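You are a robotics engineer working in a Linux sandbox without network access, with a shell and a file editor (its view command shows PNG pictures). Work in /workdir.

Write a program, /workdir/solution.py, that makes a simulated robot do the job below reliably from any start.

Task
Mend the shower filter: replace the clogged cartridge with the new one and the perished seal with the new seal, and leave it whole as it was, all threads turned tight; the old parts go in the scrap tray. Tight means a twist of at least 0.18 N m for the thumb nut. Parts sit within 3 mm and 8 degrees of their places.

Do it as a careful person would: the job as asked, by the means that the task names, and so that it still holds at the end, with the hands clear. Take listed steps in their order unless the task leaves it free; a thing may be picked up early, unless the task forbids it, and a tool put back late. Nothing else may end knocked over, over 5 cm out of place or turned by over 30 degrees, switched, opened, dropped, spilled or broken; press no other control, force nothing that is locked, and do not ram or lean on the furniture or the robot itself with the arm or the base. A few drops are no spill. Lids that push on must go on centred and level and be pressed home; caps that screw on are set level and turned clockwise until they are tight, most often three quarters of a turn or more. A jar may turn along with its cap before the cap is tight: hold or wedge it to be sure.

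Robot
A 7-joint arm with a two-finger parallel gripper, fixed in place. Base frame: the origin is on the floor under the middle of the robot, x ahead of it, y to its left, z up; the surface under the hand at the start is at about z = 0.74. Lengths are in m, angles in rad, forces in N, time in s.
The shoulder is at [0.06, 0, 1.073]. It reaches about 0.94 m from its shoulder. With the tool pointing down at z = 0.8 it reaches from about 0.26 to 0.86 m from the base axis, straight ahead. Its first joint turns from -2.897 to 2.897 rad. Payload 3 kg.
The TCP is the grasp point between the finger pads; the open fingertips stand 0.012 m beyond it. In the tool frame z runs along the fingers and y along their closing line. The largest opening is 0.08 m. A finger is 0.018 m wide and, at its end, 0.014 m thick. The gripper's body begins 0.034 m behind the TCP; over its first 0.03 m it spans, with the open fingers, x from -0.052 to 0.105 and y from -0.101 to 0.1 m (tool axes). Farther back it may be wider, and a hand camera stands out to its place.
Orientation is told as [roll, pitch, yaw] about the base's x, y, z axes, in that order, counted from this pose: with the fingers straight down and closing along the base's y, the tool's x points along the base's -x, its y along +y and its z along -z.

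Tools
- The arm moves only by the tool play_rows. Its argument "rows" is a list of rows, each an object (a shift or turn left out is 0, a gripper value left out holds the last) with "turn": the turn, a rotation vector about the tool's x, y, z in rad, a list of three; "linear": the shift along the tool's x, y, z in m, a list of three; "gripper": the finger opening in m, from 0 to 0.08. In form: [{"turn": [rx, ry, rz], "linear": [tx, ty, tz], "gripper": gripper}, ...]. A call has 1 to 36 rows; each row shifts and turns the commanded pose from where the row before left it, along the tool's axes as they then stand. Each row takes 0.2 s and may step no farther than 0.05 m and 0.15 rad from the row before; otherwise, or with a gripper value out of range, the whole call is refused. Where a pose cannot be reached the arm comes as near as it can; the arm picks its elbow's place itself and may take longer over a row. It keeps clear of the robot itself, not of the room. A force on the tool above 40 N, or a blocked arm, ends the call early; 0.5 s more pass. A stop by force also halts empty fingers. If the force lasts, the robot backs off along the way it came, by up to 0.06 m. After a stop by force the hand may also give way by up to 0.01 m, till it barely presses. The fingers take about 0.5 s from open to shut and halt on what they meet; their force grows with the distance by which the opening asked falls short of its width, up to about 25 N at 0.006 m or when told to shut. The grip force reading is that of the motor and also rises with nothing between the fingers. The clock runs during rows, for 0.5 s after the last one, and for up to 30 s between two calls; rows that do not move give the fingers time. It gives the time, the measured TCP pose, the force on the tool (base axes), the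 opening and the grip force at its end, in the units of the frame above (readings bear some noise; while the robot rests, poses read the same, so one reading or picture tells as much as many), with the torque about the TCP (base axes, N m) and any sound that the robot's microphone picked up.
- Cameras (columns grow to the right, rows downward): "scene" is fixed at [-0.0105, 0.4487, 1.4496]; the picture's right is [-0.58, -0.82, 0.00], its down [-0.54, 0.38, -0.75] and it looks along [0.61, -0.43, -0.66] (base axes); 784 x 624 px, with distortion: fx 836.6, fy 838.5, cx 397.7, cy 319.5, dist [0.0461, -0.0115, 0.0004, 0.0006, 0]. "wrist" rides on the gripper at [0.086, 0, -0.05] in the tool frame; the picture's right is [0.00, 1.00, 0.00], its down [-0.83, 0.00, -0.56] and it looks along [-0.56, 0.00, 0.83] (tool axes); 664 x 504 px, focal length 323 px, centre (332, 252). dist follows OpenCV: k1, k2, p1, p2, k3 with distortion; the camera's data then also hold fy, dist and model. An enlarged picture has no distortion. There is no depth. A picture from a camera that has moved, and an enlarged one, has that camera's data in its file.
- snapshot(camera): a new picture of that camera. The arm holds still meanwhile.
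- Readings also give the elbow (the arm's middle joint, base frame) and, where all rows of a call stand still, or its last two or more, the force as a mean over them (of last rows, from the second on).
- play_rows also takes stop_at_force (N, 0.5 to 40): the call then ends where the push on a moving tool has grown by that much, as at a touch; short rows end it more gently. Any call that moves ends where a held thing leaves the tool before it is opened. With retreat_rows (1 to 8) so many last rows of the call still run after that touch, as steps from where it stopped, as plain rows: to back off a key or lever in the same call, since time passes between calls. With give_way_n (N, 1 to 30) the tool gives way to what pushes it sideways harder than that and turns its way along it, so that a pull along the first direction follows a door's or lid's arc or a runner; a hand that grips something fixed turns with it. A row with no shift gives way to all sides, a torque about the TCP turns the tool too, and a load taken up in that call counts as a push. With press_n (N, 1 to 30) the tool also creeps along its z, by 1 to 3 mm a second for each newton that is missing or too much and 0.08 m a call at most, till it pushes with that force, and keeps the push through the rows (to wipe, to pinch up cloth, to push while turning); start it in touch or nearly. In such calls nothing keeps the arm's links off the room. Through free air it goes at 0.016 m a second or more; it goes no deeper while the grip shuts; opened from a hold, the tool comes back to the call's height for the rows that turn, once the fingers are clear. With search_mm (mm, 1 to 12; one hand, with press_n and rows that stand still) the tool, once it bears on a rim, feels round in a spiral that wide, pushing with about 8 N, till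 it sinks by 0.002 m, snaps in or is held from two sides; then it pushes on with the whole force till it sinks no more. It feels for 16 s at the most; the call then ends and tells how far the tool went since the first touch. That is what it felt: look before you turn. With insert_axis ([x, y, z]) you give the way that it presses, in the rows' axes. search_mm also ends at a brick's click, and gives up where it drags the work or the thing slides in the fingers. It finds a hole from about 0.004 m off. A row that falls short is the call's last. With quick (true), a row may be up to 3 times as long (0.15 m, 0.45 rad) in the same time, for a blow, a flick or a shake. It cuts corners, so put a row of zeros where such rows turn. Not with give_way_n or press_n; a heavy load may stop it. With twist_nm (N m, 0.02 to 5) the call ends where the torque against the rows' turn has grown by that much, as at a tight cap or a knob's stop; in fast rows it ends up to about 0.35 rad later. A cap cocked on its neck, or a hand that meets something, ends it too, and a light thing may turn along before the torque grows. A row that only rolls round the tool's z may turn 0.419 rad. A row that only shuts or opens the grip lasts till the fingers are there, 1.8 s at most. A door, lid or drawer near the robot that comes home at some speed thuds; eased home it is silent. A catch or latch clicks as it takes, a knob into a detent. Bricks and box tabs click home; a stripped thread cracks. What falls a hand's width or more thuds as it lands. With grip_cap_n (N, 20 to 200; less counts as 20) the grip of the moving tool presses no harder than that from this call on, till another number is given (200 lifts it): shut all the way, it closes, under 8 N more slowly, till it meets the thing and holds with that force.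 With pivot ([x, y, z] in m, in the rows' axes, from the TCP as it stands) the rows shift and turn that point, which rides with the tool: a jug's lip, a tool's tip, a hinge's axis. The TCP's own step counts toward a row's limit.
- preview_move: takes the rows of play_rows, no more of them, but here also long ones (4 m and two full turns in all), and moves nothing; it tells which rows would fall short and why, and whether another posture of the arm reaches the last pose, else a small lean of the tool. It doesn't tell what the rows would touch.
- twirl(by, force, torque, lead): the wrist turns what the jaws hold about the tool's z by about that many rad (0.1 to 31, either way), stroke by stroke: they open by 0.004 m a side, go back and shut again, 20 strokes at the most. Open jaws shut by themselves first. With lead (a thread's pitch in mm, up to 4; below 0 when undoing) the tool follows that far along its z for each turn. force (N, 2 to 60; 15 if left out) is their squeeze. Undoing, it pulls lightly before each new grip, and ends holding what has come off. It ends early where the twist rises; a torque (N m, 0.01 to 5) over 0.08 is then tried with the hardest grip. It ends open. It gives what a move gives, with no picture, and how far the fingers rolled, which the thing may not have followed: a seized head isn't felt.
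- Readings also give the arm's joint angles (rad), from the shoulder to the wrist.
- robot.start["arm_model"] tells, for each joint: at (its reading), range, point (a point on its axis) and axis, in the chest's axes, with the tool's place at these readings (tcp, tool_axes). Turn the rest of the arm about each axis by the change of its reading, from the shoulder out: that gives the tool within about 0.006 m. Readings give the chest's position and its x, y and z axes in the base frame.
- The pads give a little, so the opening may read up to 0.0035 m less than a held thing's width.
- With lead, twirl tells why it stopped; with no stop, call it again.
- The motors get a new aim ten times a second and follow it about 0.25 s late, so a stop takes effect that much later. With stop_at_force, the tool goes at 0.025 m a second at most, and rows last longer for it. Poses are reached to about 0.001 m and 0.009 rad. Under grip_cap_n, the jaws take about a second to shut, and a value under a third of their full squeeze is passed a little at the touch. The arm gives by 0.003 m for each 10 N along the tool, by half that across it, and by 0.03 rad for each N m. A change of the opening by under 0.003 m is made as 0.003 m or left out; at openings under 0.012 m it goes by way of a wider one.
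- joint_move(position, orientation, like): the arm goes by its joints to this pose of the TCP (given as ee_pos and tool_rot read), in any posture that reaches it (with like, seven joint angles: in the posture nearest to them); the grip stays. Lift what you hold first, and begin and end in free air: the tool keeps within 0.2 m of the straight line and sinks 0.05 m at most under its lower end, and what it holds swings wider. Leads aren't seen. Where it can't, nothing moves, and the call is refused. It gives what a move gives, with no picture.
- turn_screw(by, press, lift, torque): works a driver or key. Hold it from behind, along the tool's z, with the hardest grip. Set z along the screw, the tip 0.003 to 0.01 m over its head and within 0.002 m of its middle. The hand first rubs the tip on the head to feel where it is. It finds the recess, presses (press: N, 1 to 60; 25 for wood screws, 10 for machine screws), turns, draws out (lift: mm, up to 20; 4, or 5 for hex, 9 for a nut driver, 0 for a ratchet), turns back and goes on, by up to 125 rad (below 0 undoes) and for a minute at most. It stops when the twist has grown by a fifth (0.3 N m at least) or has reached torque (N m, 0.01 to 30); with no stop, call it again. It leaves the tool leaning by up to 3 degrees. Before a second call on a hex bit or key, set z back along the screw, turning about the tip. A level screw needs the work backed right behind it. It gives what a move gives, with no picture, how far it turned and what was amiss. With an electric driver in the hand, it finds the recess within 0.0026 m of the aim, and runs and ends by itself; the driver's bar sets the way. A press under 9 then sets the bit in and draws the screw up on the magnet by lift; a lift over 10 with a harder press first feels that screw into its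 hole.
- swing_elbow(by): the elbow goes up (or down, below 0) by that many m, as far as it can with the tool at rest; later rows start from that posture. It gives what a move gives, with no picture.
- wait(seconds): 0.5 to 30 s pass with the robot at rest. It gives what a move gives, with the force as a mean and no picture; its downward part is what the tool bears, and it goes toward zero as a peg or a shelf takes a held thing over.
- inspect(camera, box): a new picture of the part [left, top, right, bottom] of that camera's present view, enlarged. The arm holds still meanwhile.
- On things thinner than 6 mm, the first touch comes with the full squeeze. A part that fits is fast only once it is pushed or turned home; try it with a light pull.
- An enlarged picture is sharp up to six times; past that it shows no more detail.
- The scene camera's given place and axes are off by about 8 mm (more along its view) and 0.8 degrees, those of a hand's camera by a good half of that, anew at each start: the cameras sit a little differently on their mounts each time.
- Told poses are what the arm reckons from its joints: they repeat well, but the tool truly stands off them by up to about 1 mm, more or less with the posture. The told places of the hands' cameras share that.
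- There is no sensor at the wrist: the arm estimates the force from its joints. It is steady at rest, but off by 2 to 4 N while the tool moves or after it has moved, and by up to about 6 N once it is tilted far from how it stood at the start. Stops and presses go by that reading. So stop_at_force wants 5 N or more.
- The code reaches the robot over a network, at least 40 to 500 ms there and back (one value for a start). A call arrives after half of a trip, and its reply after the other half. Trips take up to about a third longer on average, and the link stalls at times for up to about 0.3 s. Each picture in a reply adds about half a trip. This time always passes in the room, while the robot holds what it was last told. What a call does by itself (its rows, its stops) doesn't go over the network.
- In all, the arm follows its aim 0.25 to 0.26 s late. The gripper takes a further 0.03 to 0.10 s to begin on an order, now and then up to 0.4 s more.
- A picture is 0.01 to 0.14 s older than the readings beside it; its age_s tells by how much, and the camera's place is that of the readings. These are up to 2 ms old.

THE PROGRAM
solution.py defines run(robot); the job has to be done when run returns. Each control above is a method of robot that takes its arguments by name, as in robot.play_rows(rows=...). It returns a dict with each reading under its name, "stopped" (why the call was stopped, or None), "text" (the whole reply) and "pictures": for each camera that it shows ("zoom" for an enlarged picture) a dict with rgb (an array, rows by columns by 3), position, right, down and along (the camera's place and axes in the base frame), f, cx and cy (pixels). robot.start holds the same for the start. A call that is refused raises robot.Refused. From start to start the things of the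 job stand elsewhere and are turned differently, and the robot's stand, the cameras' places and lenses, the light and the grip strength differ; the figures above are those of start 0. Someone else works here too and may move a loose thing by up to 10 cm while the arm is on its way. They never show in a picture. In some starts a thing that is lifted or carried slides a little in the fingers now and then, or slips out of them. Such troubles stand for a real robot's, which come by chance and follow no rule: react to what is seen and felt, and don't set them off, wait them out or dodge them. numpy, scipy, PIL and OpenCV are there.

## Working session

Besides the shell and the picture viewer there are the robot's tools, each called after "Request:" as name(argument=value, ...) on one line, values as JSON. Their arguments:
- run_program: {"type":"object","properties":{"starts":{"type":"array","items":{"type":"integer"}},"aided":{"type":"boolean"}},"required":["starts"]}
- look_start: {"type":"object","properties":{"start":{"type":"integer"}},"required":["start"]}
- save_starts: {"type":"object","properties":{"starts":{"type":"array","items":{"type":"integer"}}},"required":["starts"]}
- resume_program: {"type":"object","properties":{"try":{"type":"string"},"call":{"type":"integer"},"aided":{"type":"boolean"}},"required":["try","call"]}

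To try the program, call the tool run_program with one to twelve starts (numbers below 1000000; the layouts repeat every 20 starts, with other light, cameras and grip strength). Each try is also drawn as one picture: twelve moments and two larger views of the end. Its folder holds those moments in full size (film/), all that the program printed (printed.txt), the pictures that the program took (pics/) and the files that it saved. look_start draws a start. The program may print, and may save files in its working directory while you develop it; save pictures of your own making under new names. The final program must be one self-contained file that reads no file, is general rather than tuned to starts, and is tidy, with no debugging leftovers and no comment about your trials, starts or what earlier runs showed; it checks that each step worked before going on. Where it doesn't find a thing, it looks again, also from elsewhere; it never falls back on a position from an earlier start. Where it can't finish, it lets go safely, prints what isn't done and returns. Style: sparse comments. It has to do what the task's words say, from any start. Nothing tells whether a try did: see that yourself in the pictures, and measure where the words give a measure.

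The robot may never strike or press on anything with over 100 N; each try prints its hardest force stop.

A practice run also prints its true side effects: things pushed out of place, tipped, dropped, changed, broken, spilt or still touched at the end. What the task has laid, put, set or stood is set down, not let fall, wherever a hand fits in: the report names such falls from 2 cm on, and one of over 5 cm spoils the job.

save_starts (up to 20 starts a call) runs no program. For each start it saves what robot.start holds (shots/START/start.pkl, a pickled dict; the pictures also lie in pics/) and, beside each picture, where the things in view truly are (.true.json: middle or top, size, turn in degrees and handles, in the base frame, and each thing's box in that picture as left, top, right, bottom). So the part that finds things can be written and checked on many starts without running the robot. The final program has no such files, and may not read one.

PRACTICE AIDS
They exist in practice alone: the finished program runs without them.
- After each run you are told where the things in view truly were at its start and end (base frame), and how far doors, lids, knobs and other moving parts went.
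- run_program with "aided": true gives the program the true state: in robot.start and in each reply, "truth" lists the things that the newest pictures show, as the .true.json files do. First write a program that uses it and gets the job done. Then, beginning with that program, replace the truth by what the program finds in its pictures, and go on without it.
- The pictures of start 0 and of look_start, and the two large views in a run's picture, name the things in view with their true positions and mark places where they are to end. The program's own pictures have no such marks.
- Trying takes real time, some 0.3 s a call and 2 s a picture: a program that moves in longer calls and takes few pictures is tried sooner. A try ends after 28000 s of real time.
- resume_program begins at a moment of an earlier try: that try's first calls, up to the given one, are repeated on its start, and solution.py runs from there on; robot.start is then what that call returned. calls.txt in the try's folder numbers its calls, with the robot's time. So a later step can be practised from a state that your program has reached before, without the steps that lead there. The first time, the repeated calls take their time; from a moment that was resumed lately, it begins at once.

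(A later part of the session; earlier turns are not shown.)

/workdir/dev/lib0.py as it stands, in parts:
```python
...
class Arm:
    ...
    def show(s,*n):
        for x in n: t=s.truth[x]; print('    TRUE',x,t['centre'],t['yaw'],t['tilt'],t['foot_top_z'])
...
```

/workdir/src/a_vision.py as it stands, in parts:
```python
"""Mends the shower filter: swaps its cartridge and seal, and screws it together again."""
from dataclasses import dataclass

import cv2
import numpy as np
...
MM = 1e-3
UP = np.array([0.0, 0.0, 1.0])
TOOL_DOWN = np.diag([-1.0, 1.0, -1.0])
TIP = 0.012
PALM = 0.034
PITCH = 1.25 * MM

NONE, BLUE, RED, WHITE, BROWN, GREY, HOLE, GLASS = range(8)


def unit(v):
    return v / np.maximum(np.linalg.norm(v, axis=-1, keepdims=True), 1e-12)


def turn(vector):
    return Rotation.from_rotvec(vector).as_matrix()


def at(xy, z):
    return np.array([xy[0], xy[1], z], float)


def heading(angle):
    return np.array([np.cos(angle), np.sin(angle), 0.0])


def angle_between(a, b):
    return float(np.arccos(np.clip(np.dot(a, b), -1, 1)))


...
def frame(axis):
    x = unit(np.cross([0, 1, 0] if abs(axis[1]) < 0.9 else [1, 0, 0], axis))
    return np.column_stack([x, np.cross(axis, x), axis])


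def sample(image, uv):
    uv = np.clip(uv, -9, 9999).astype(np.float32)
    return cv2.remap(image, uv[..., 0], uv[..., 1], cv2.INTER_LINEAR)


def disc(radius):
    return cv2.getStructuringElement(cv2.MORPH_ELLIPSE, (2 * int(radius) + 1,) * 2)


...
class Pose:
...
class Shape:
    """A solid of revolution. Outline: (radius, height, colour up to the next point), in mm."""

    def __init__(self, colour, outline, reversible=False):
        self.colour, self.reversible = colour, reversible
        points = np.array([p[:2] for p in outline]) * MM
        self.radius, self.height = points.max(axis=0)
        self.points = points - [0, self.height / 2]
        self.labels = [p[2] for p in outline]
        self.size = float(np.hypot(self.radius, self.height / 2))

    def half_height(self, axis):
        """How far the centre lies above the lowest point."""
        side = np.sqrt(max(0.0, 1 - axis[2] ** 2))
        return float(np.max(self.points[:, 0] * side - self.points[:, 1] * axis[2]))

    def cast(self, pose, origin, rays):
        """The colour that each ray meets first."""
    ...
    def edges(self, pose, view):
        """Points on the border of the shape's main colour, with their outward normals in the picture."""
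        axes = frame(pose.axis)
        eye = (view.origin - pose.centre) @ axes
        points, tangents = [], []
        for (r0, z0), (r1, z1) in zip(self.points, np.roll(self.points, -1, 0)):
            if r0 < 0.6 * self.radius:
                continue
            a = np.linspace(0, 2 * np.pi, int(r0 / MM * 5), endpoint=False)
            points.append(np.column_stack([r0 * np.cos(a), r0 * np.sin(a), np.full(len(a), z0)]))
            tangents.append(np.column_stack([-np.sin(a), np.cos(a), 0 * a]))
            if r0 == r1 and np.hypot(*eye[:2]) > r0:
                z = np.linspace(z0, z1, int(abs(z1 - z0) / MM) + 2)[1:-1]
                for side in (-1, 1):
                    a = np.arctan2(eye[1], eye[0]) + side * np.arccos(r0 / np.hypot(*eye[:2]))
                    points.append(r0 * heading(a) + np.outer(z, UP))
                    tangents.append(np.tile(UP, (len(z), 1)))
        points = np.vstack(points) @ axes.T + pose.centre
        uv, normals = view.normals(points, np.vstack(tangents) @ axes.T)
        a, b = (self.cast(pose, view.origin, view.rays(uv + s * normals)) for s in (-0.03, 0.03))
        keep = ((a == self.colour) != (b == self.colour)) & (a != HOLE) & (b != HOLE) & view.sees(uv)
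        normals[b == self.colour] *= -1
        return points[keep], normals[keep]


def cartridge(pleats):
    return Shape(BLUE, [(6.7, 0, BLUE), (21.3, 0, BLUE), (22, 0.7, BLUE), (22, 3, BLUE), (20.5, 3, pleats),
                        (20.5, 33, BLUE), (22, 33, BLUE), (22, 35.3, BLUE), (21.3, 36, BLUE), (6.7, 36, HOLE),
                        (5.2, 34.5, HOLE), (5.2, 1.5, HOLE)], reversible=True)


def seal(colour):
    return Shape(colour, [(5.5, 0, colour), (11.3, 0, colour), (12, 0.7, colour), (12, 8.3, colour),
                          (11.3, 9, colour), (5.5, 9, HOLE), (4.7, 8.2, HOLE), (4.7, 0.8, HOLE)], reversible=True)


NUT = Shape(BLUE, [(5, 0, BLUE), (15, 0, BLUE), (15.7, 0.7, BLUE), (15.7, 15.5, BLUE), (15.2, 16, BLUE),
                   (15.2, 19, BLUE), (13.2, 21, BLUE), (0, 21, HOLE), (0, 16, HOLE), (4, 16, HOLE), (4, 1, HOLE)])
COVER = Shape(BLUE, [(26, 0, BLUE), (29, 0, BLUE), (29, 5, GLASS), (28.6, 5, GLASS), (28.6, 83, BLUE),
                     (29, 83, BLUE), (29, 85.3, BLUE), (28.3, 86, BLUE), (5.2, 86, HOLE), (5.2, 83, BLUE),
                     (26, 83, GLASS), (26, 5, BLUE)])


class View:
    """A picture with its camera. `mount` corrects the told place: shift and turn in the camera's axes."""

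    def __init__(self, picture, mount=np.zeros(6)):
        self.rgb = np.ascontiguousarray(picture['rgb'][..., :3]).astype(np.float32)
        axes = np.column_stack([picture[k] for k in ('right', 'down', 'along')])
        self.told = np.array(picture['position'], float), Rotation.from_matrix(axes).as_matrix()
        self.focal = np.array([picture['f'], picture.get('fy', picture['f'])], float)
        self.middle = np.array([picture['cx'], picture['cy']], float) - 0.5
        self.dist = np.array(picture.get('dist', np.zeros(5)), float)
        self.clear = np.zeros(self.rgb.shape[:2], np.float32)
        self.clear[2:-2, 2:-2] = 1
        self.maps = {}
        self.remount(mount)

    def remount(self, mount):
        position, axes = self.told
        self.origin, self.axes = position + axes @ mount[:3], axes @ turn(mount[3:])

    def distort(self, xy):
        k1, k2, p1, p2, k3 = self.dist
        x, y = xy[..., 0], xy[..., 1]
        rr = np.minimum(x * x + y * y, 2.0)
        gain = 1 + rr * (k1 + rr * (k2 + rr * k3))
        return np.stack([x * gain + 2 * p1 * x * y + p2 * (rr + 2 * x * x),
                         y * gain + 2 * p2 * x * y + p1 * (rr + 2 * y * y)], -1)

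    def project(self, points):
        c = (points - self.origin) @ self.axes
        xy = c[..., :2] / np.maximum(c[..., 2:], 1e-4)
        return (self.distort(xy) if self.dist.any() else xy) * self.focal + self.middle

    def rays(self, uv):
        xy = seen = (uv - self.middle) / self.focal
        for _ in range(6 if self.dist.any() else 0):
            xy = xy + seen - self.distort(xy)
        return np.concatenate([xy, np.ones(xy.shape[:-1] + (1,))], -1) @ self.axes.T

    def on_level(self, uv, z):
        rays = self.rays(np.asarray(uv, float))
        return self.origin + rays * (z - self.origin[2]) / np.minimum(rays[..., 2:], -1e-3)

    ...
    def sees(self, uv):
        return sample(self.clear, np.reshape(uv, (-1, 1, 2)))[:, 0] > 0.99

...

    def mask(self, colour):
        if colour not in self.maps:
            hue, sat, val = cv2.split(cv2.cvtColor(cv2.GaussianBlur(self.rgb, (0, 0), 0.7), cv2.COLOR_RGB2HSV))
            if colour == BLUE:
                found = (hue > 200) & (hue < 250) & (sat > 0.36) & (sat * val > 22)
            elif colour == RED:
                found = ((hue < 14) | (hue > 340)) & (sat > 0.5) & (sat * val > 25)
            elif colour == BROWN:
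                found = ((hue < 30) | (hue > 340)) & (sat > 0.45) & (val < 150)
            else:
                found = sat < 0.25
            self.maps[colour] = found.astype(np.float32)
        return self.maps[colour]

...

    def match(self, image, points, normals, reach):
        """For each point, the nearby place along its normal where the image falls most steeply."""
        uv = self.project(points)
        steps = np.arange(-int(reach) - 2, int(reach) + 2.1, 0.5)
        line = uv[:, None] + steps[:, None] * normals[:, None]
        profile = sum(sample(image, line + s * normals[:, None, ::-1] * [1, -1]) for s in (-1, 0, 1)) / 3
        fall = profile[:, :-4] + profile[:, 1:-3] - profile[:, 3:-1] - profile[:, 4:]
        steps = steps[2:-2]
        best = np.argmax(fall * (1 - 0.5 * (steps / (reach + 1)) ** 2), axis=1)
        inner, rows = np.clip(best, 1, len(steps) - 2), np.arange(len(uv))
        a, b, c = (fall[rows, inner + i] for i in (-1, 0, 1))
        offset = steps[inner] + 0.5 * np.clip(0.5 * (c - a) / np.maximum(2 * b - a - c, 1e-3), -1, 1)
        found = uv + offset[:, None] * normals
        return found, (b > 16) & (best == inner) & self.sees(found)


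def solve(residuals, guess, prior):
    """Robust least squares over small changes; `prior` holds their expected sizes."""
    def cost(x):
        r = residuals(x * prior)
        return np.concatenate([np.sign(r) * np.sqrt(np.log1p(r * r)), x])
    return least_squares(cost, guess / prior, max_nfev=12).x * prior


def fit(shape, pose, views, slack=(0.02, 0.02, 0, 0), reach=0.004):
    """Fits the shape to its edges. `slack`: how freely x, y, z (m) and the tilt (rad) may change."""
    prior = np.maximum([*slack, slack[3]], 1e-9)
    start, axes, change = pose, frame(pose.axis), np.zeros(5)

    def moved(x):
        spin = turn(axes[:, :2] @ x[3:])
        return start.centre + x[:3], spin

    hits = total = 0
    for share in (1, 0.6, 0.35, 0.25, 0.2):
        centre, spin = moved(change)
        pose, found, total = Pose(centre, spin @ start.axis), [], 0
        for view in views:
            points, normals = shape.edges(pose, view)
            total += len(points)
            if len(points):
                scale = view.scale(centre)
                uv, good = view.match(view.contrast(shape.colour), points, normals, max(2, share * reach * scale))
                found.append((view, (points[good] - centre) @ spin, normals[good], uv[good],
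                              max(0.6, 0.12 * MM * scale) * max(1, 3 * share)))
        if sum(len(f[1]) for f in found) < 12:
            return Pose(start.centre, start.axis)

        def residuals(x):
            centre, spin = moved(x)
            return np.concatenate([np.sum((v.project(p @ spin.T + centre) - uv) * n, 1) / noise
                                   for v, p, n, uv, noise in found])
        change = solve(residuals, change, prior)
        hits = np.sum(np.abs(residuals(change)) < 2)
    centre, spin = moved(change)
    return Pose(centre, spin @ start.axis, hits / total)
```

View /workdir/dev/m.png

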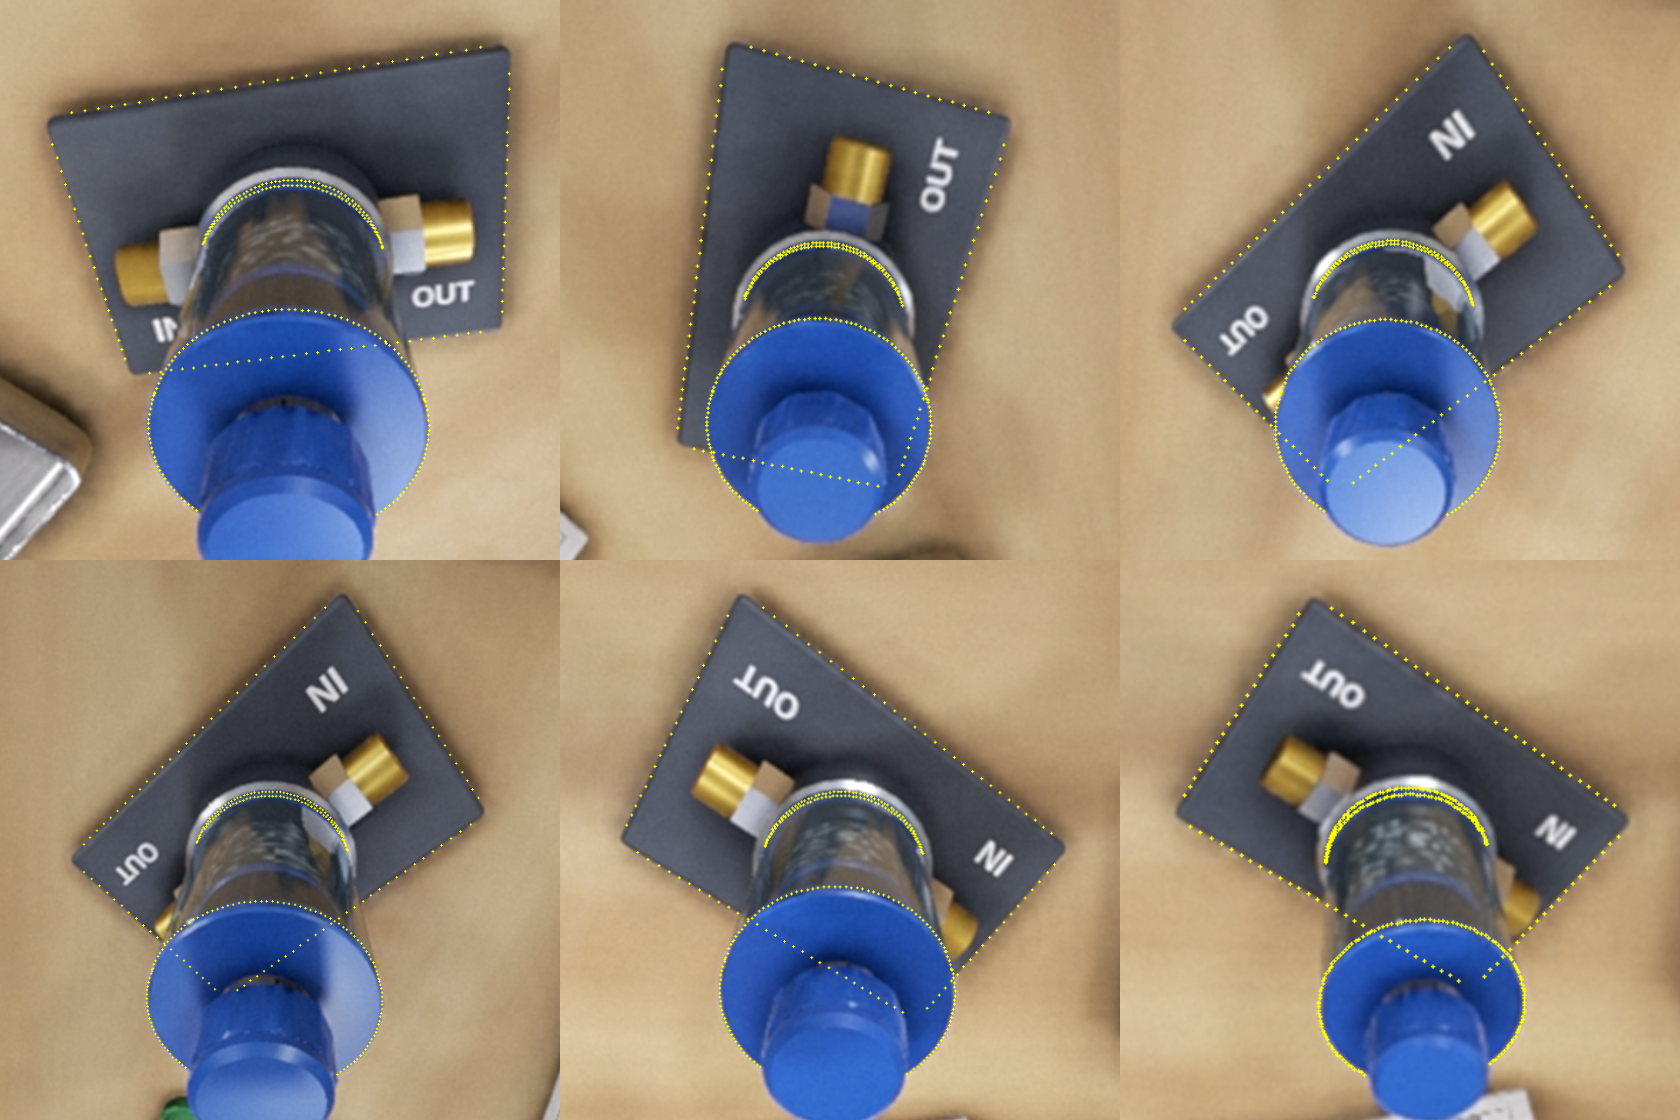

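```bash
cd /workdir; python3 - <<'E'
s=open('src/a_vision.py').read()
s=s[:s.index("def solve(")]
s=s.replace("if r0 < 0.6 * self.radius:","if r0 < 10 * MM:")
s=s.replace("""    def __init__(self, colour, outline, reversible=False):
        self.colour, self.reversible = colour, reversible
""","""    def __init__(self, colour, outline, body=None, reversible=False):
        self.colour, self.body, self.reversible = colour, body, reversible
""")
s=s.replace("(5.2, 1.5, HOLE)], reversible=True)","(5.2, 1.5, HOLE)], body=pleats, reversible=True)")
i,j=s.index("def seal("),s.index("class View")
s=s[:i]+'''def seal(colour):
    return Shape(colour, [(6.2, 0, colour), (11.3, 0, colour), (12, 0.7, colour), (12, 8.3, colour),
                          (11.3, 9, colour), (6.2, 9, HOLE), (5.2, 8, HOLE), (5.2, 1, HOLE)], reversible=True)


NUT_OUTSIDE = [(15, 0, BLUE), (15.7, 0.7, BLUE), (15.7, 15.5, BLUE), (15.2, 16, BLUE), (15.2, 19, BLUE),
               (13.2, 21, BLUE), (0, 21, BLUE)]
COVER_OUTSIDE = [(26, 0, BLUE), (29, 0, BLUE), (29, 5, GLASS), (28.6, 5, GLASS), (28.6, 83, BLUE), (29, 83, BLUE),
                 (29, 85.3, BLUE), (28.3, 86, BLUE)]
COVER_INSIDE = [(5.2, 83, BLUE), (26, 83, GLASS), (26, 5, BLUE)]
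NUT = Shape(BLUE, NUT_OUTSIDE + [(0, 16, HOLE), (4, 16, HOLE), (4, 1, HOLE), (5, 0, BLUE)])
COVER = Shape(BLUE, COVER_OUTSIDE + [(5.2, 86, HOLE)] + COVER_INSIDE)
WHOLE = Shape(BLUE, COVER_OUTSIDE + [(12, 86, HOLE), (12, 95, BLUE)] + [(r, z + 95, c) for r, z, c in NUT_OUTSIDE]
              + [(0, 83, BLUE)] + COVER_INSIDE)


@dataclass
class Rectangle:
    xy: np.ndarray
    yaw: float
    size: tuple

    def local(self, points):
        return (np.asarray(points)[..., :2] - self.xy) @ turn(self.yaw * UP)[:2, :2]

    def world(self, points):
        return np.asarray(points) @ turn(self.yaw * UP)[:2, :2].T + self.xy

    def inset(self, points):
        """How far the points lie inside."""
        return np.min(np.array(self.size) / 2 - np.abs(self.local(points)), axis=-1)


def plate_edges(plate, table, view):
    """Points on the outline of the filter's base plate, with their outward normals in the picture."""
    points, tangents, outward = [], [], []
    for side in range(4):
        out, along = heading(plate.yaw + side * np.pi / 2), heading(plate.yaw + (side + 1) * np.pi / 2)
        reach, length = plate.size[side % 2] / 2 - 0.2 * MM, plate.size[1 - side % 2] / 2 - 8 * MM
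        faces_camera = (view.origin[:2] - plate.xy) @ out[:2] > reach
        steps = np.linspace(-length, length, int(length / MM / 2))
        points.append(at(plate.xy, table + (0.0058 if faces_camera else PLATE_TOP)) + reach * out
                      + np.outer(steps, along))
        tangents.append(np.tile(along, (len(steps), 1)))
        outward.append(np.tile(out, (len(steps), 1)))
    points = np.vstack(points)
    uv, normals = view.normals(points, np.vstack(tangents))
    normals *= np.sign(np.sum((view.project(points + MM * np.vstack(outward)) - uv) * normals, 1))[:, None]
    hidden = WHOLE.cast(Pose(at(plate.xy, table + WHOLE_MIDDLE), UP), view.origin, view.rays(uv)) != NONE
    keep = view.sees(uv) & ~hidden
    return points[keep], normals[keep]


'''+s[j:]
s=s.replace("PITCH = 1.25 * MM\n","""PITCH = 1.25 * MM

# Heights above the table and sizes of the fixtures.
PLATE_TOP, PORT_TOP, BLOCK_TOP, ROD_TOP, WHOLE_MIDDLE = 0.010, 0.046, 0.089, 0.154, 0.103
TRAY_FLOOR, TRAY_RIM, SCRAP_RIM = 0.004, 0.011, 0.028
PLATE_SIZE, TRAY_SIZE, SCRAP_SIZE = (0.15, 0.10), (0.16, 0.11), (0.156, 0.116)
""")
s=s.replace("NONE, BLUE, RED, WHITE, BROWN, GREY, HOLE, GLASS = range(8)","NONE, BLUE, RED, WHITE, BROWN, GREY, HOLE, GLASS, WOOD, GREEN, METAL, DARK = range(12)")
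i,j=s.index("    def mask(self"),s.index("    def match(")
s=s[:i]+'''    @cached_property
    def hsv(self):
        return cv2.split(cv2.cvtColor(cv2.GaussianBlur(self.rgb, (0, 0), 0.7), cv2.COLOR_RGB2HSV))

    @cached_property
    def light(self):
        """The brightness of the table top."""
        hue, sat, val = self.hsv
        wood = (hue > 18) & (hue < 52) & (sat > 0.2) & (sat < 0.65) & (val > 90)
        return float(np.median(val[wood])) if wood.mean() > 0.03 else 190.0

    def mask(self, colour):
        if colour not in self.maps:
            hue, sat, val = self.hsv
            shade = val / self.light
            tests = {
                BLUE: lambda: (hue > 200) & (hue < 250) & (sat > 0.36) & (sat * val > 30),
                RED: lambda: ((hue < 14) | (hue > 340)) & (sat > 0.5) & (sat * val > 25),
                GREEN: lambda: (hue > 80) & (hue < 165) & (sat > 0.3),
                WOOD: lambda: (hue > 18) & (hue < 52) & (sat > 0.2) & (sat < 0.72) & (shade > 0.5),
                BROWN: lambda: ((hue < 32) | (hue > 330)) & (sat > 0.4) & (shade < 0.65),
                WHITE: lambda: (sat < 0.33) & (shade > 0.2),
                GREY: lambda: (sat < 0.24) & (shade > 0.25) & (shade < 1.0) & ((hue < 190) | (sat < 0.1)),
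                METAL: lambda: (sat < 0.2) & (shade > 0.42),
                DARK: lambda: (sat < 0.4) & (shade < 0.65) & ((hue > 170) | (sat < 0.15)),
            }
            self.maps[colour] = tests[colour]().astype(np.float32)
        return self.maps[colour]

    def contrast(self, colour):
        """An image that is brighter inside things of this colour than around them."""
        if colour == GREY:
            return 100 * cv2.GaussianBlur(self.mask(GREY), (0, 0), 1)
        return self.rgb @ np.array({BLUE: (-1, 0, 1), RED: (1, -1.6, 0.3)}[colour], np.float32)

'''+s[j:]
s=s.replace("from dataclasses import dataclass\n","from dataclasses import dataclass\nfrom functools import cached_property\n")
s+='''def solve(residuals, guess, prior):
    """Robust least squares over changes whose expected sizes are `prior`."""
    def cost(x):
        r = residuals(x * prior)
        return np.concatenate([np.sign(r) * np.sqrt(np.log1p(r * r)), x])
    return least_squares(cost, guess / prior, max_nfev=12).x * prior


class Matches:
    """Model points paired with the edges that a view shows near them."""

    def __init__(self, view, colour, points, normals, centre, reach):
        scale = view.scale(centre)
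        self.view, self.total = view, len(points)
        self.noise = max(0.6, 0.15 * MM * scale, 0.3 * reach * scale)
        uv, good = np.zeros((0, 2)), np.zeros(0, bool)
        if self.total:
            uv, good = view.match(view.contrast(colour), points, normals, max(2, reach * scale))
        self.points, self.normals, self.uv = points[good], normals[good], uv[good]

    def errors(self, points):
        return np.sum((self.view.project(points) - self.uv) * self.normals, 1) / self.noise


NARROWING = (1, 0.6, 0.35, 0.2, 0.15)


def fit_shape(shape, start, views, slack, axes=np.eye(3), reach=0.004):
    """Fits a shape to its edges. `slack`: how far it may shift along, and turn about, each of the axes."""
    prior, change = np.maximum(slack, 1e-9), np.zeros(6)

    def moved(x):
        return start.centre + axes @ x[:3], turn(axes @ x[3:])

    for share in NARROWING:
        centre, spin = moved(change)
        pose = Pose(centre, spin @ start.axis)
        found = [Matches(v, shape.colour, *shape.edges(pose, v), centre, share * reach) for v in views]
        if sum(len(m.points) for m in found) < 12:
            return Pose(start.centre, start.axis)
        offsets = [(m.points - centre) @ spin for m in found]

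        def residuals(x):
            c, s = moved(x)
            return np.concatenate([m.errors(p @ s.T + c) for m, p in zip(found, offsets)])
        change = solve(residuals, change, prior)
    centre, spin = moved(change)
    return Pose(centre, spin @ start.axis, np.sum(np.abs(residuals(change)) < 2) / sum(m.total for m in found))


def fit_plate(plate, table, view, reach=0.005):
    """The plate fitted to its edges, and the share of its outline that agrees."""
    for share in NARROWING:
        centre = at(plate.xy, table)
        found = Matches(view, BLUE, *plate_edges(plate, table, view), centre, share * reach)
        if len(found.points) < 30:
            return plate, 0.0

        def residuals(x):
            return found.errors((found.points - centre) @ turn(x[2] * UP).T + centre + at(x, 0))
        change = solve(residuals, np.zeros(3), np.array([0.01, 0.01, 0.1]))
        plate = Rectangle(plate.xy + change[:2], plate.yaw + change[2], plate.size)
    return plate, np.sum(np.abs(residuals(change)) < 2) / found.total


def calibrate(views, plate, table):
    """Fits the hand camera's mount together with the whole filter, which all the views show."""
    prior, x = np.array([0.004] * 3 + [0.008] * 3 + [0.02, 0.02, 0.004, 0.1]), np.zeros(10)

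    def state(x):
        for view in views:
            view.remount(x[:6])
        return Rectangle(plate.xy + x[6:8], plate.yaw + x[9], plate.size), table + x[8]

    for reach in (0.012, 0.009, 0.006, 0.004, 0.002, 0.001, 0.001):
        now, level = state(x)
        foot, whole = at(now.xy, level), Pose(at(now.xy, level + WHOLE_MIDDLE), UP)
        found = [Matches(v, BLUE, *WHOLE.edges(whole, v), whole.centre, reach) for v in views]
        found += [Matches(v, BLUE, *plate_edges(now, level, v), foot, reach) for v in views]

        def residuals(x):
            new, height = state(x)
            spin = turn((new.yaw - now.yaw) * UP)
            return np.concatenate([m.errors((m.points - foot) @ spin.T + at(new.xy, height)) for m in found])
        x = solve(residuals, x, prior)
    return x[:6], *state(x), np.sum(np.abs(residuals(x)) < 2) / max(1, sum(m.total for m in found))


def slide_shape(shape, pose, view, reach):
    """Slides a shape over its level to where the view's colours agree with it best."""
    scale = view.scale(pose.centre)
    step = max(shape.size * scale / 22, 0.5)
    inner, extra = 34, int(min(reach * scale / step, 150))
    line = step * np.arange(-inner - extra, inner + extra + 1)
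    middle = view.project(pose.centre)
    grid = middle + np.stack(np.meshgrid(line, line), -1)
    labels = shape.cast(pose, view.origin, view.rays(grid[extra:len(line) - extra, extra:len(line) - extra]))
    clear = sample(view.clear, grid)

    def share(image, region):
        region = region.astype(np.float32)
        seen = cv2.matchTemplate(clear, region, cv2.TM_CCORR)
        total = cv2.matchTemplate(sample(image, grid) * clear, region, cv2.TM_CCORR)
        return total / np.maximum(seen, 0.6 * region.sum() + 1e-3)

    main = (labels == shape.colour).astype(np.uint8)
    halo = (cv2.dilate(main, disc(5)) > cv2.dilate(main, disc(1))) & (labels != HOLE)
    score = share(view.mask(shape.colour), main) - share(view.mask(shape.colour), halo)
    if shape.body and np.sum(labels == shape.body) > 40:
        score -= 0.5 * (1 - share(view.mask(shape.body), labels == shape.body))
    row, column = np.unravel_index(np.argmax(score), score.shape)
    centre = view.on_level(middle + step * (np.array([column, row]) - extra), pose.centre[2])
    return Pose(centre, pose.axis, float(score[row, column]))


def blobs(view, colour, z, least=25e-6):
    """Where patches of a colour would be if they lay at the given height."""
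    _, _, stats, middles = cv2.connectedComponentsWithStats((view.mask(colour) * view.clear).astype(np.uint8))
    places = view.on_level(middles[1:], z)
    return [p for p, area in zip(places, stats[1:, cv2.CC_STAT_AREA]) if area > max(8, least * view.scale(p) ** 2)]


def hole_contrast(shape, pose, view):
    """How much darker the middle of the end that faces the camera is than the ring around it."""
    end = pose.axis * np.sign((view.origin - pose.centre) @ pose.axis)
    a = np.linspace(0, 2 * np.pi, 24, endpoint=False)
    ring = np.column_stack([np.cos(a), np.sin(a), 0 * a]) @ frame(end).T
    middle, around = (np.median(sample(view.hsv[2], view.project(pose.centre + end * shape.height / 2 + r * ring)[None]))
                      for r in (2.5 * MM, 9 * MM))
    return float(1 - middle / max(around, 1))


def find_rectangle(views, size, z, colours, near, reach):
    """The best rectangle of these colours, with wood around it, at a height and near a place."""
    step, border = 0.0025, 0.018
    inner = int((np.hypot(*size) / 2 + border) / step) + 2
    extra = int(reach / step)
    line = step * np.arange(-inner - extra, inner + extra + 1)
    grid = np.stack(np.meshgrid(line, line), -1)
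    points = np.dstack([grid + near[:2], np.full(grid.shape[:2], z)])
    seen = inside = wood = 0
    for view in views:
        uv = view.project(points)
        seen = seen + sample(view.clear, uv)
        inside = inside + sample(np.max([view.mask(c) for c in colours], axis=0) * view.clear, uv)
        wood = wood + sample(view.mask(WOOD) * view.clear, uv)
    inside, wood = inside / np.maximum(seen, 1), wood / np.maximum(seen, 1)
    best = -1, None
    for yaw in np.radians(np.arange(0, 180, 3)):
        inset = Rectangle(np.zeros(2), yaw, size).inset(grid[extra:len(line) - extra, extra:len(line) - extra])
        body, halo = inset > 0, (inset <= 0) & (inset > -border)
        edge = body & (inset < border)
        kernel = (0.5 * body / body.sum() + 0.5 * edge / edge.sum() - halo / halo.sum()).astype(np.float32)
        score = cv2.matchTemplate(inside - 0.5 * wood, kernel, cv2.TM_CCORR) / 1.5
        row, column = np.unravel_index(np.argmax(score), score.shape)
        if score[row, column] > best[0]:
            best = score[row, column], Rectangle(near[:2] + step * (np.array([column, row]) - extra), yaw, size)
    return best[1], float(best[0])
'''
open('src/a_vision.py','w').write(s)
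E
cat > src/b_arm.py <<'E'


class Trouble(Exception):
    """A step cannot be done."""


class Dropped(Exception):
    """The part has left the fingers."""


def azimuth(point):
    return float(np.arctan2(point[1], point[0]))


def tool(yaw, lean=(0.0, 0.0)):
    return turn(yaw * UP) @ TOOL_DOWN @ turn([lean[0], lean[1], 0.0])


def yaw_and_lean(rot, position):
    """Inverse of `tool`, with the yaw on the branch that the last joint reaches."""
    z = rot[:, 2]
    swing = turn(unit(np.cross(-UP, z)) * angle_between(-UP, z))
    level = swing.T @ rot
    middle = azimuth(position) + 0.78
    yaw = middle + (np.arctan2(-level[1, 0], -level[0, 0]) - middle + np.pi) % (2 * np.pi) - np.pi
    return yaw, Rotation.from_matrix(level.T @ rot).as_rotvec()[:2]


def stretch(position, rot):
    """The share of its length that the arm needs for a pose."""
    wrist = position - 0.207 * rot[:, 2] - [0.06, 0.0, 1.073]
    wrist -= 0.088 * unit(wrist - (wrist @ rot[:, 2]) * rot[:, 2])
    return float(np.linalg.norm(wrist)) / 0.719


def reachable(position, rot):
    return (stretch(position, rot) < 0.993 and np.hypot(*position[:2]) > 0.3
            and -1.75 < yaw_and_lean(rot, position)[0] - azimuth(position) < 3.3)


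def box(x, y, z, spacing=0.008):
    axes = [np.linspace(a, b, int((b - a) / spacing) + 2 if b > a else 1) for a, b in (x, y, z)]
    return np.stack(np.meshgrid(*axes), -1).reshape(-1, 3)


def finger(opening, side):
    inner = opening / 2
    points = np.vstack([box((-0.009, 0.009), (inner, inner + thick), (z, z), 0.005)
                        for z, thick in ((TIP, 0.014), (-0.005, 0.015), (-0.02, 0.022), (-PALM, 0.028))])
    return points * [1, side, 1]


HAND_BODY = np.vstack([box((-0.052, 0.045), (-0.101, 0.101), (-PALM, -PALM)),
                       box((0.045, 0.108), (-0.03, 0.03), (-PALM, -PALM)),
                       box((-0.052, -0.052), (-0.101, 0.101), (-0.11, -PALM), 0.02),
                       box((0.12, 0.12), (-0.03, 0.03), (-0.09, -0.05), 0.015),
                       box((-0.065, 0.065), (-0.065, 0.065), (-0.3, -0.12), 0.03)])


def hand_points(opening):
    return np.vstack([finger(opening, 1), finger(opening, -1), HAND_BODY])


class Arm:
    """Moves by absolute poses. Rows are relative to the commanded pose, of which `aim` keeps track."""

    def __init__(self, robot):
        self.robot = robot
        self.loaded = False
        self.read(robot.start)
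        self.resync()

    def read(self, reply):
        self.reply = reply
        self.position = np.array(reply['ee_pos'], float)
        self.rot = Rotation.from_euler('xyz', reply['tool_rot']).as_matrix() @ TOOL_DOWN
        self.opening = reply['opening']

    def resync(self):
        self.aim, self.aim_rot, self.checks = self.position.copy(), self.rot.copy(), 0

    @property
    def yaw(self):
        return yaw_and_lean(self.aim_rot, self.aim)[0]

    def play(self, rows, **options):
        """Plays rows; tells whether a touch or a twist ended them."""
        self.read(self.robot.play_rows(rows=rows, **options))
        stopped = self.reply['stopped']
        if stopped or 'press_n' in options:
            self.resync()
        if self.loaded and (self.opening < 0.005 or 'left the tool' in (stopped or '')):
            self.loaded = False
            raise Dropped()
        return bool(stopped)

    def rows_through(self, path, speed, eased):
        """Rows along a path of (x, y, z, yaw, lean x, lean y), from the present aim on."""
        yaw, lean = yaw_and_lean(self.aim_rot, self.aim)
        path = np.vstack([np.r_[self.aim, yaw, lean], path])
        steps = np.diff(path, axis=0)
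        rate = min(0.135, 0.05 + 0.7 * speed)
        length = np.maximum(np.linalg.norm(steps[:, :3], axis=1) / (0.2 * speed),
                            (np.abs(steps[:, 3]) + np.linalg.norm(steps[:, 4:], axis=1)) / rate)
        length = np.r_[0, np.cumsum(length + 1e-9)]
        ramp = min(3, int(length[-1] / 2) + 1) if eased else 0
        count = int(np.ceil(length[-1])) + ramp
        pace = np.minimum(np.minimum(np.arange(count), np.arange(count)[::-1]) + 1, ramp + 1)
        marks = np.r_[0, np.cumsum(pace)] * length[-1] / pace.sum()
        poses = np.column_stack([np.interp(marks, length, column) for column in path.T])
        rots = [tool(p[3], p[4:]) for p in poses]
        rows = [{'linear': (a.T @ d).tolist(), 'turn': Rotation.from_matrix(a.T @ b).as_rotvec().tolist()}
                for a, b, d in zip(rots, rots[1:], np.diff(poses[:, :3], axis=0))]
        return rows, poses[-1, :3], rots[-1]

    def follow(self, path, speed, touch=None, opening=None):
        """Follows a path; tells whether something stopped it."""
        rows, end, end_rot = self.rows_through(path, speed, eased=not touch)
        if opening is not None:
            rows[0]['gripper'] = float(opening)
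        moves = np.linalg.norm(end - self.aim) > 3 * MM
        for first in range(0, len(rows), 36):
            if self.play(rows[first:first + 36], **({'stop_at_force': touch} if touch else {})):
                return True
            if 'out of reach' in self.reply['text']:
                self.resync()
                raise Trouble('a pose is out of reach')
        self.aim, self.aim_rot = end, end_rot
        if moves:
            self.checks += 1
            gain = 1 if np.linalg.norm(self.position - end) > 2 * MM else 1 / min(self.checks + 0.3, 3)
            self.aim = end + gain * (self.position - end)
            self.aim_rot = end_rot @ turn(gain * Rotation.from_matrix(end_rot.T @ self.rot).as_rotvec())
        return False

    def move(self, position, rot=None, speed=0.08, touch=None, opening=None):
        yaw, lean = yaw_and_lean(self.aim_rot if rot is None else rot, position)
        return self.follow([np.r_[position, yaw, lean]], speed, touch, opening)

    def feel(self, position, rot=None, force=6.0, speed=0.02):
        """Goes slowly to a place; tells whether it met something. A touch counts once it repeats."""
        way = unit(position - self.aim)
        last = None
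        for _ in range(8):
            if not self.move(position, rot, speed, touch=force):
                return False
            if last is not None and np.linalg.norm(self.position - last) < 1.2 * MM:
                break
            last = self.position
            self.move(self.aim - 1.5 * MM * way, speed=0.02)
        return True

    def grip(self, opening):
        self.loaded = False
        self.play([{'gripper': float(opening)}, {}])
        self.checks = 0

    def spin(self, angle, rise=0.0, rate=0.4, **options):
        """Turns about the tool's axis, anticlockwise from above, while rising."""
        count = int(np.ceil(abs(angle) / rate))
        self.aim = self.aim - rise * self.aim_rot[:, 2]
        self.aim_rot = self.aim_rot @ turn(-angle * UP)
        return self.play([{'turn': [0, 0, -angle / count], 'linear': [0, 0, -rise / count]}] * count, **options)

    def twist(self):
        """The torque that resists a clockwise turn."""
        return self.reply['ft_torque'][2]


class Bench:
    """A map of the table: free wood, and the heights of what stands on it."""

    CELL, CORNER, CELLS = 0.0025, np.array([0.05, -0.75]), (480, 680)

    def __init__(self):
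        self.xy = np.stack(np.meshgrid(*(np.arange(n) for n in self.CELLS), indexing='ij'), -1) * self.CELL + self.CORNER
        self.level = 0.74
        self.plate = self.tray = self.scrap = None
        self.top = np.ones(self.CELLS, bool)
        self.clutter = np.zeros(self.CELLS, np.float32)

    def read(self, image, points):
        cell = np.clip(np.rint((np.asarray(points)[..., :2] - self.CORNER) / self.CELL).astype(int), 0,
                       np.array(self.CELLS) - 1)
        return image[cell[..., 0], cell[..., 1]]

    def distance(self, region):
        """For each cell of a region, how far its border is."""
        return cv2.distanceTransform(region.astype(np.uint8), cv2.DIST_L2, 5) * self.CELL

    def survey(self, views):
        points = np.dstack([self.xy, np.full(self.CELLS, self.level)])
        wood, bright = np.zeros(self.CELLS, bool), np.zeros(self.CELLS, bool)
        for view in views:
            uv = view.project(points)
            wood |= sample(view.mask(WOOD) * view.clear, uv) > 0.9
            bright |= sample(view.hsv[2] * view.clear, uv) > 0.6 * view.light
        for rectangle in (self.plate, self.tray, self.scrap):
            wood |= rectangle.inset(self.xy) > -0.025
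        wood = cv2.morphologyEx(wood.astype(np.uint8), cv2.MORPH_CLOSE, disc(2))
        _, labels = cv2.connectedComponents(cv2.morphologyEx(wood, cv2.MORPH_OPEN, disc(6)))
        self.top = labels == self.read(labels, self.plate.xy)
        unknown = cv2.morphologyEx((bright & ~self.top).astype(np.uint8), cv2.MORPH_OPEN, disc(5)) > 0
        self.clutter = (unknown * np.minimum(0.03 + 2.5 * self.distance(~self.top), 0.27)).astype(np.float32)

    def ground(self, xy):
        if self.plate.inset(xy) > 0:
            return self.level + PLATE_TOP
        trays = [r for r in (self.tray, self.scrap) if r is not None]
        return self.level + (TRAY_FLOOR if any(r.inset(xy) > 0 for r in trays) else 0.0)

    def heights(self, things):
        """Heights above the floor of the fixtures and of the given (shape, pose) pairs."""
        image = self.clutter.copy()

        def add(region, height):
            image[region] = np.maximum(image[region], height)

        for tray, rim in ((self.tray, TRAY_RIM), (self.scrap, SCRAP_RIM)):
            if tray is not None:
                inset = tray.inset(self.xy)
                add(inset > 0, TRAY_FLOOR)
                add((inset > -0.003) & (inset < 0.007), rim)
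        local = self.plate.local(self.xy)
        radius = np.linalg.norm(local, axis=-1)
        add(self.plate.inset(self.xy) > 0, PLATE_TOP)
        add((radius < 0.034) | (np.abs(local) < [0.062, 0.014]).all(-1), PORT_TOP)
        add(radius < 0.024, BLOCK_TOP)
        add(radius < 0.008, ROD_TOP)
        for shape, pose in things:
            outline = (shape_points(shape, pose)[:, :2] - self.CORNER) / self.CELL
            hull = cv2.convexHull(np.rint(outline[:, ::-1]).astype(np.int32))
            region = cv2.fillConvexPoly(np.zeros(self.CELLS, np.uint8), hull, 1) > 0
            add(region, pose.centre[2] + shape.half_height(-pose.axis) - self.level)
        return image + np.float32(self.level)


def shape_points(shape, pose):
    a = np.linspace(0, 2 * np.pi, 20, endpoint=False)
    ring = shape.radius * np.column_stack([np.cos(a), np.sin(a), 0 * a])
    points = np.vstack([ring + z * shape.height * UP for z in (-0.5, 0, 0.5)]
                       + [0.5 * ring + z * shape.height * UP for z in (-0.5, 0.5)])
    return points @ frame(pose.axis).T + pose.centre


class Room:
    """Tells how much room the hand has among the things on the table."""

    MARGINS = (0, 1, 2, 3, 5, 8)

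    def __init__(self, bench, things):
        self.bench = bench
        heights = bench.heights(things)
        self.grown = [cv2.dilate(heights, disc(m)) for m in self.MARGINS]

    def margin(self, points, position, rot):
        """The sideways gap around these tool points, up to 0.02 m; negative if they meet something."""
        points = points @ rot.T + position
        gap = -0.01
        for cells, heights in zip(self.MARGINS, self.grown):
            if np.any(points[:, 2] < self.bench.read(heights, points) + 0.3 * MM):
                break
            gap = cells * self.bench.CELL
        return gap

    def lowest(self, points, xy, rot):
        """The tool's height at which these points just clear what is under and near them."""
        points = points @ rot.T + at(xy, 0)
        return float(np.max(self.bench.read(self.grown[-1], points) - points[:, 2]))
E
```

```text
(no output)
```

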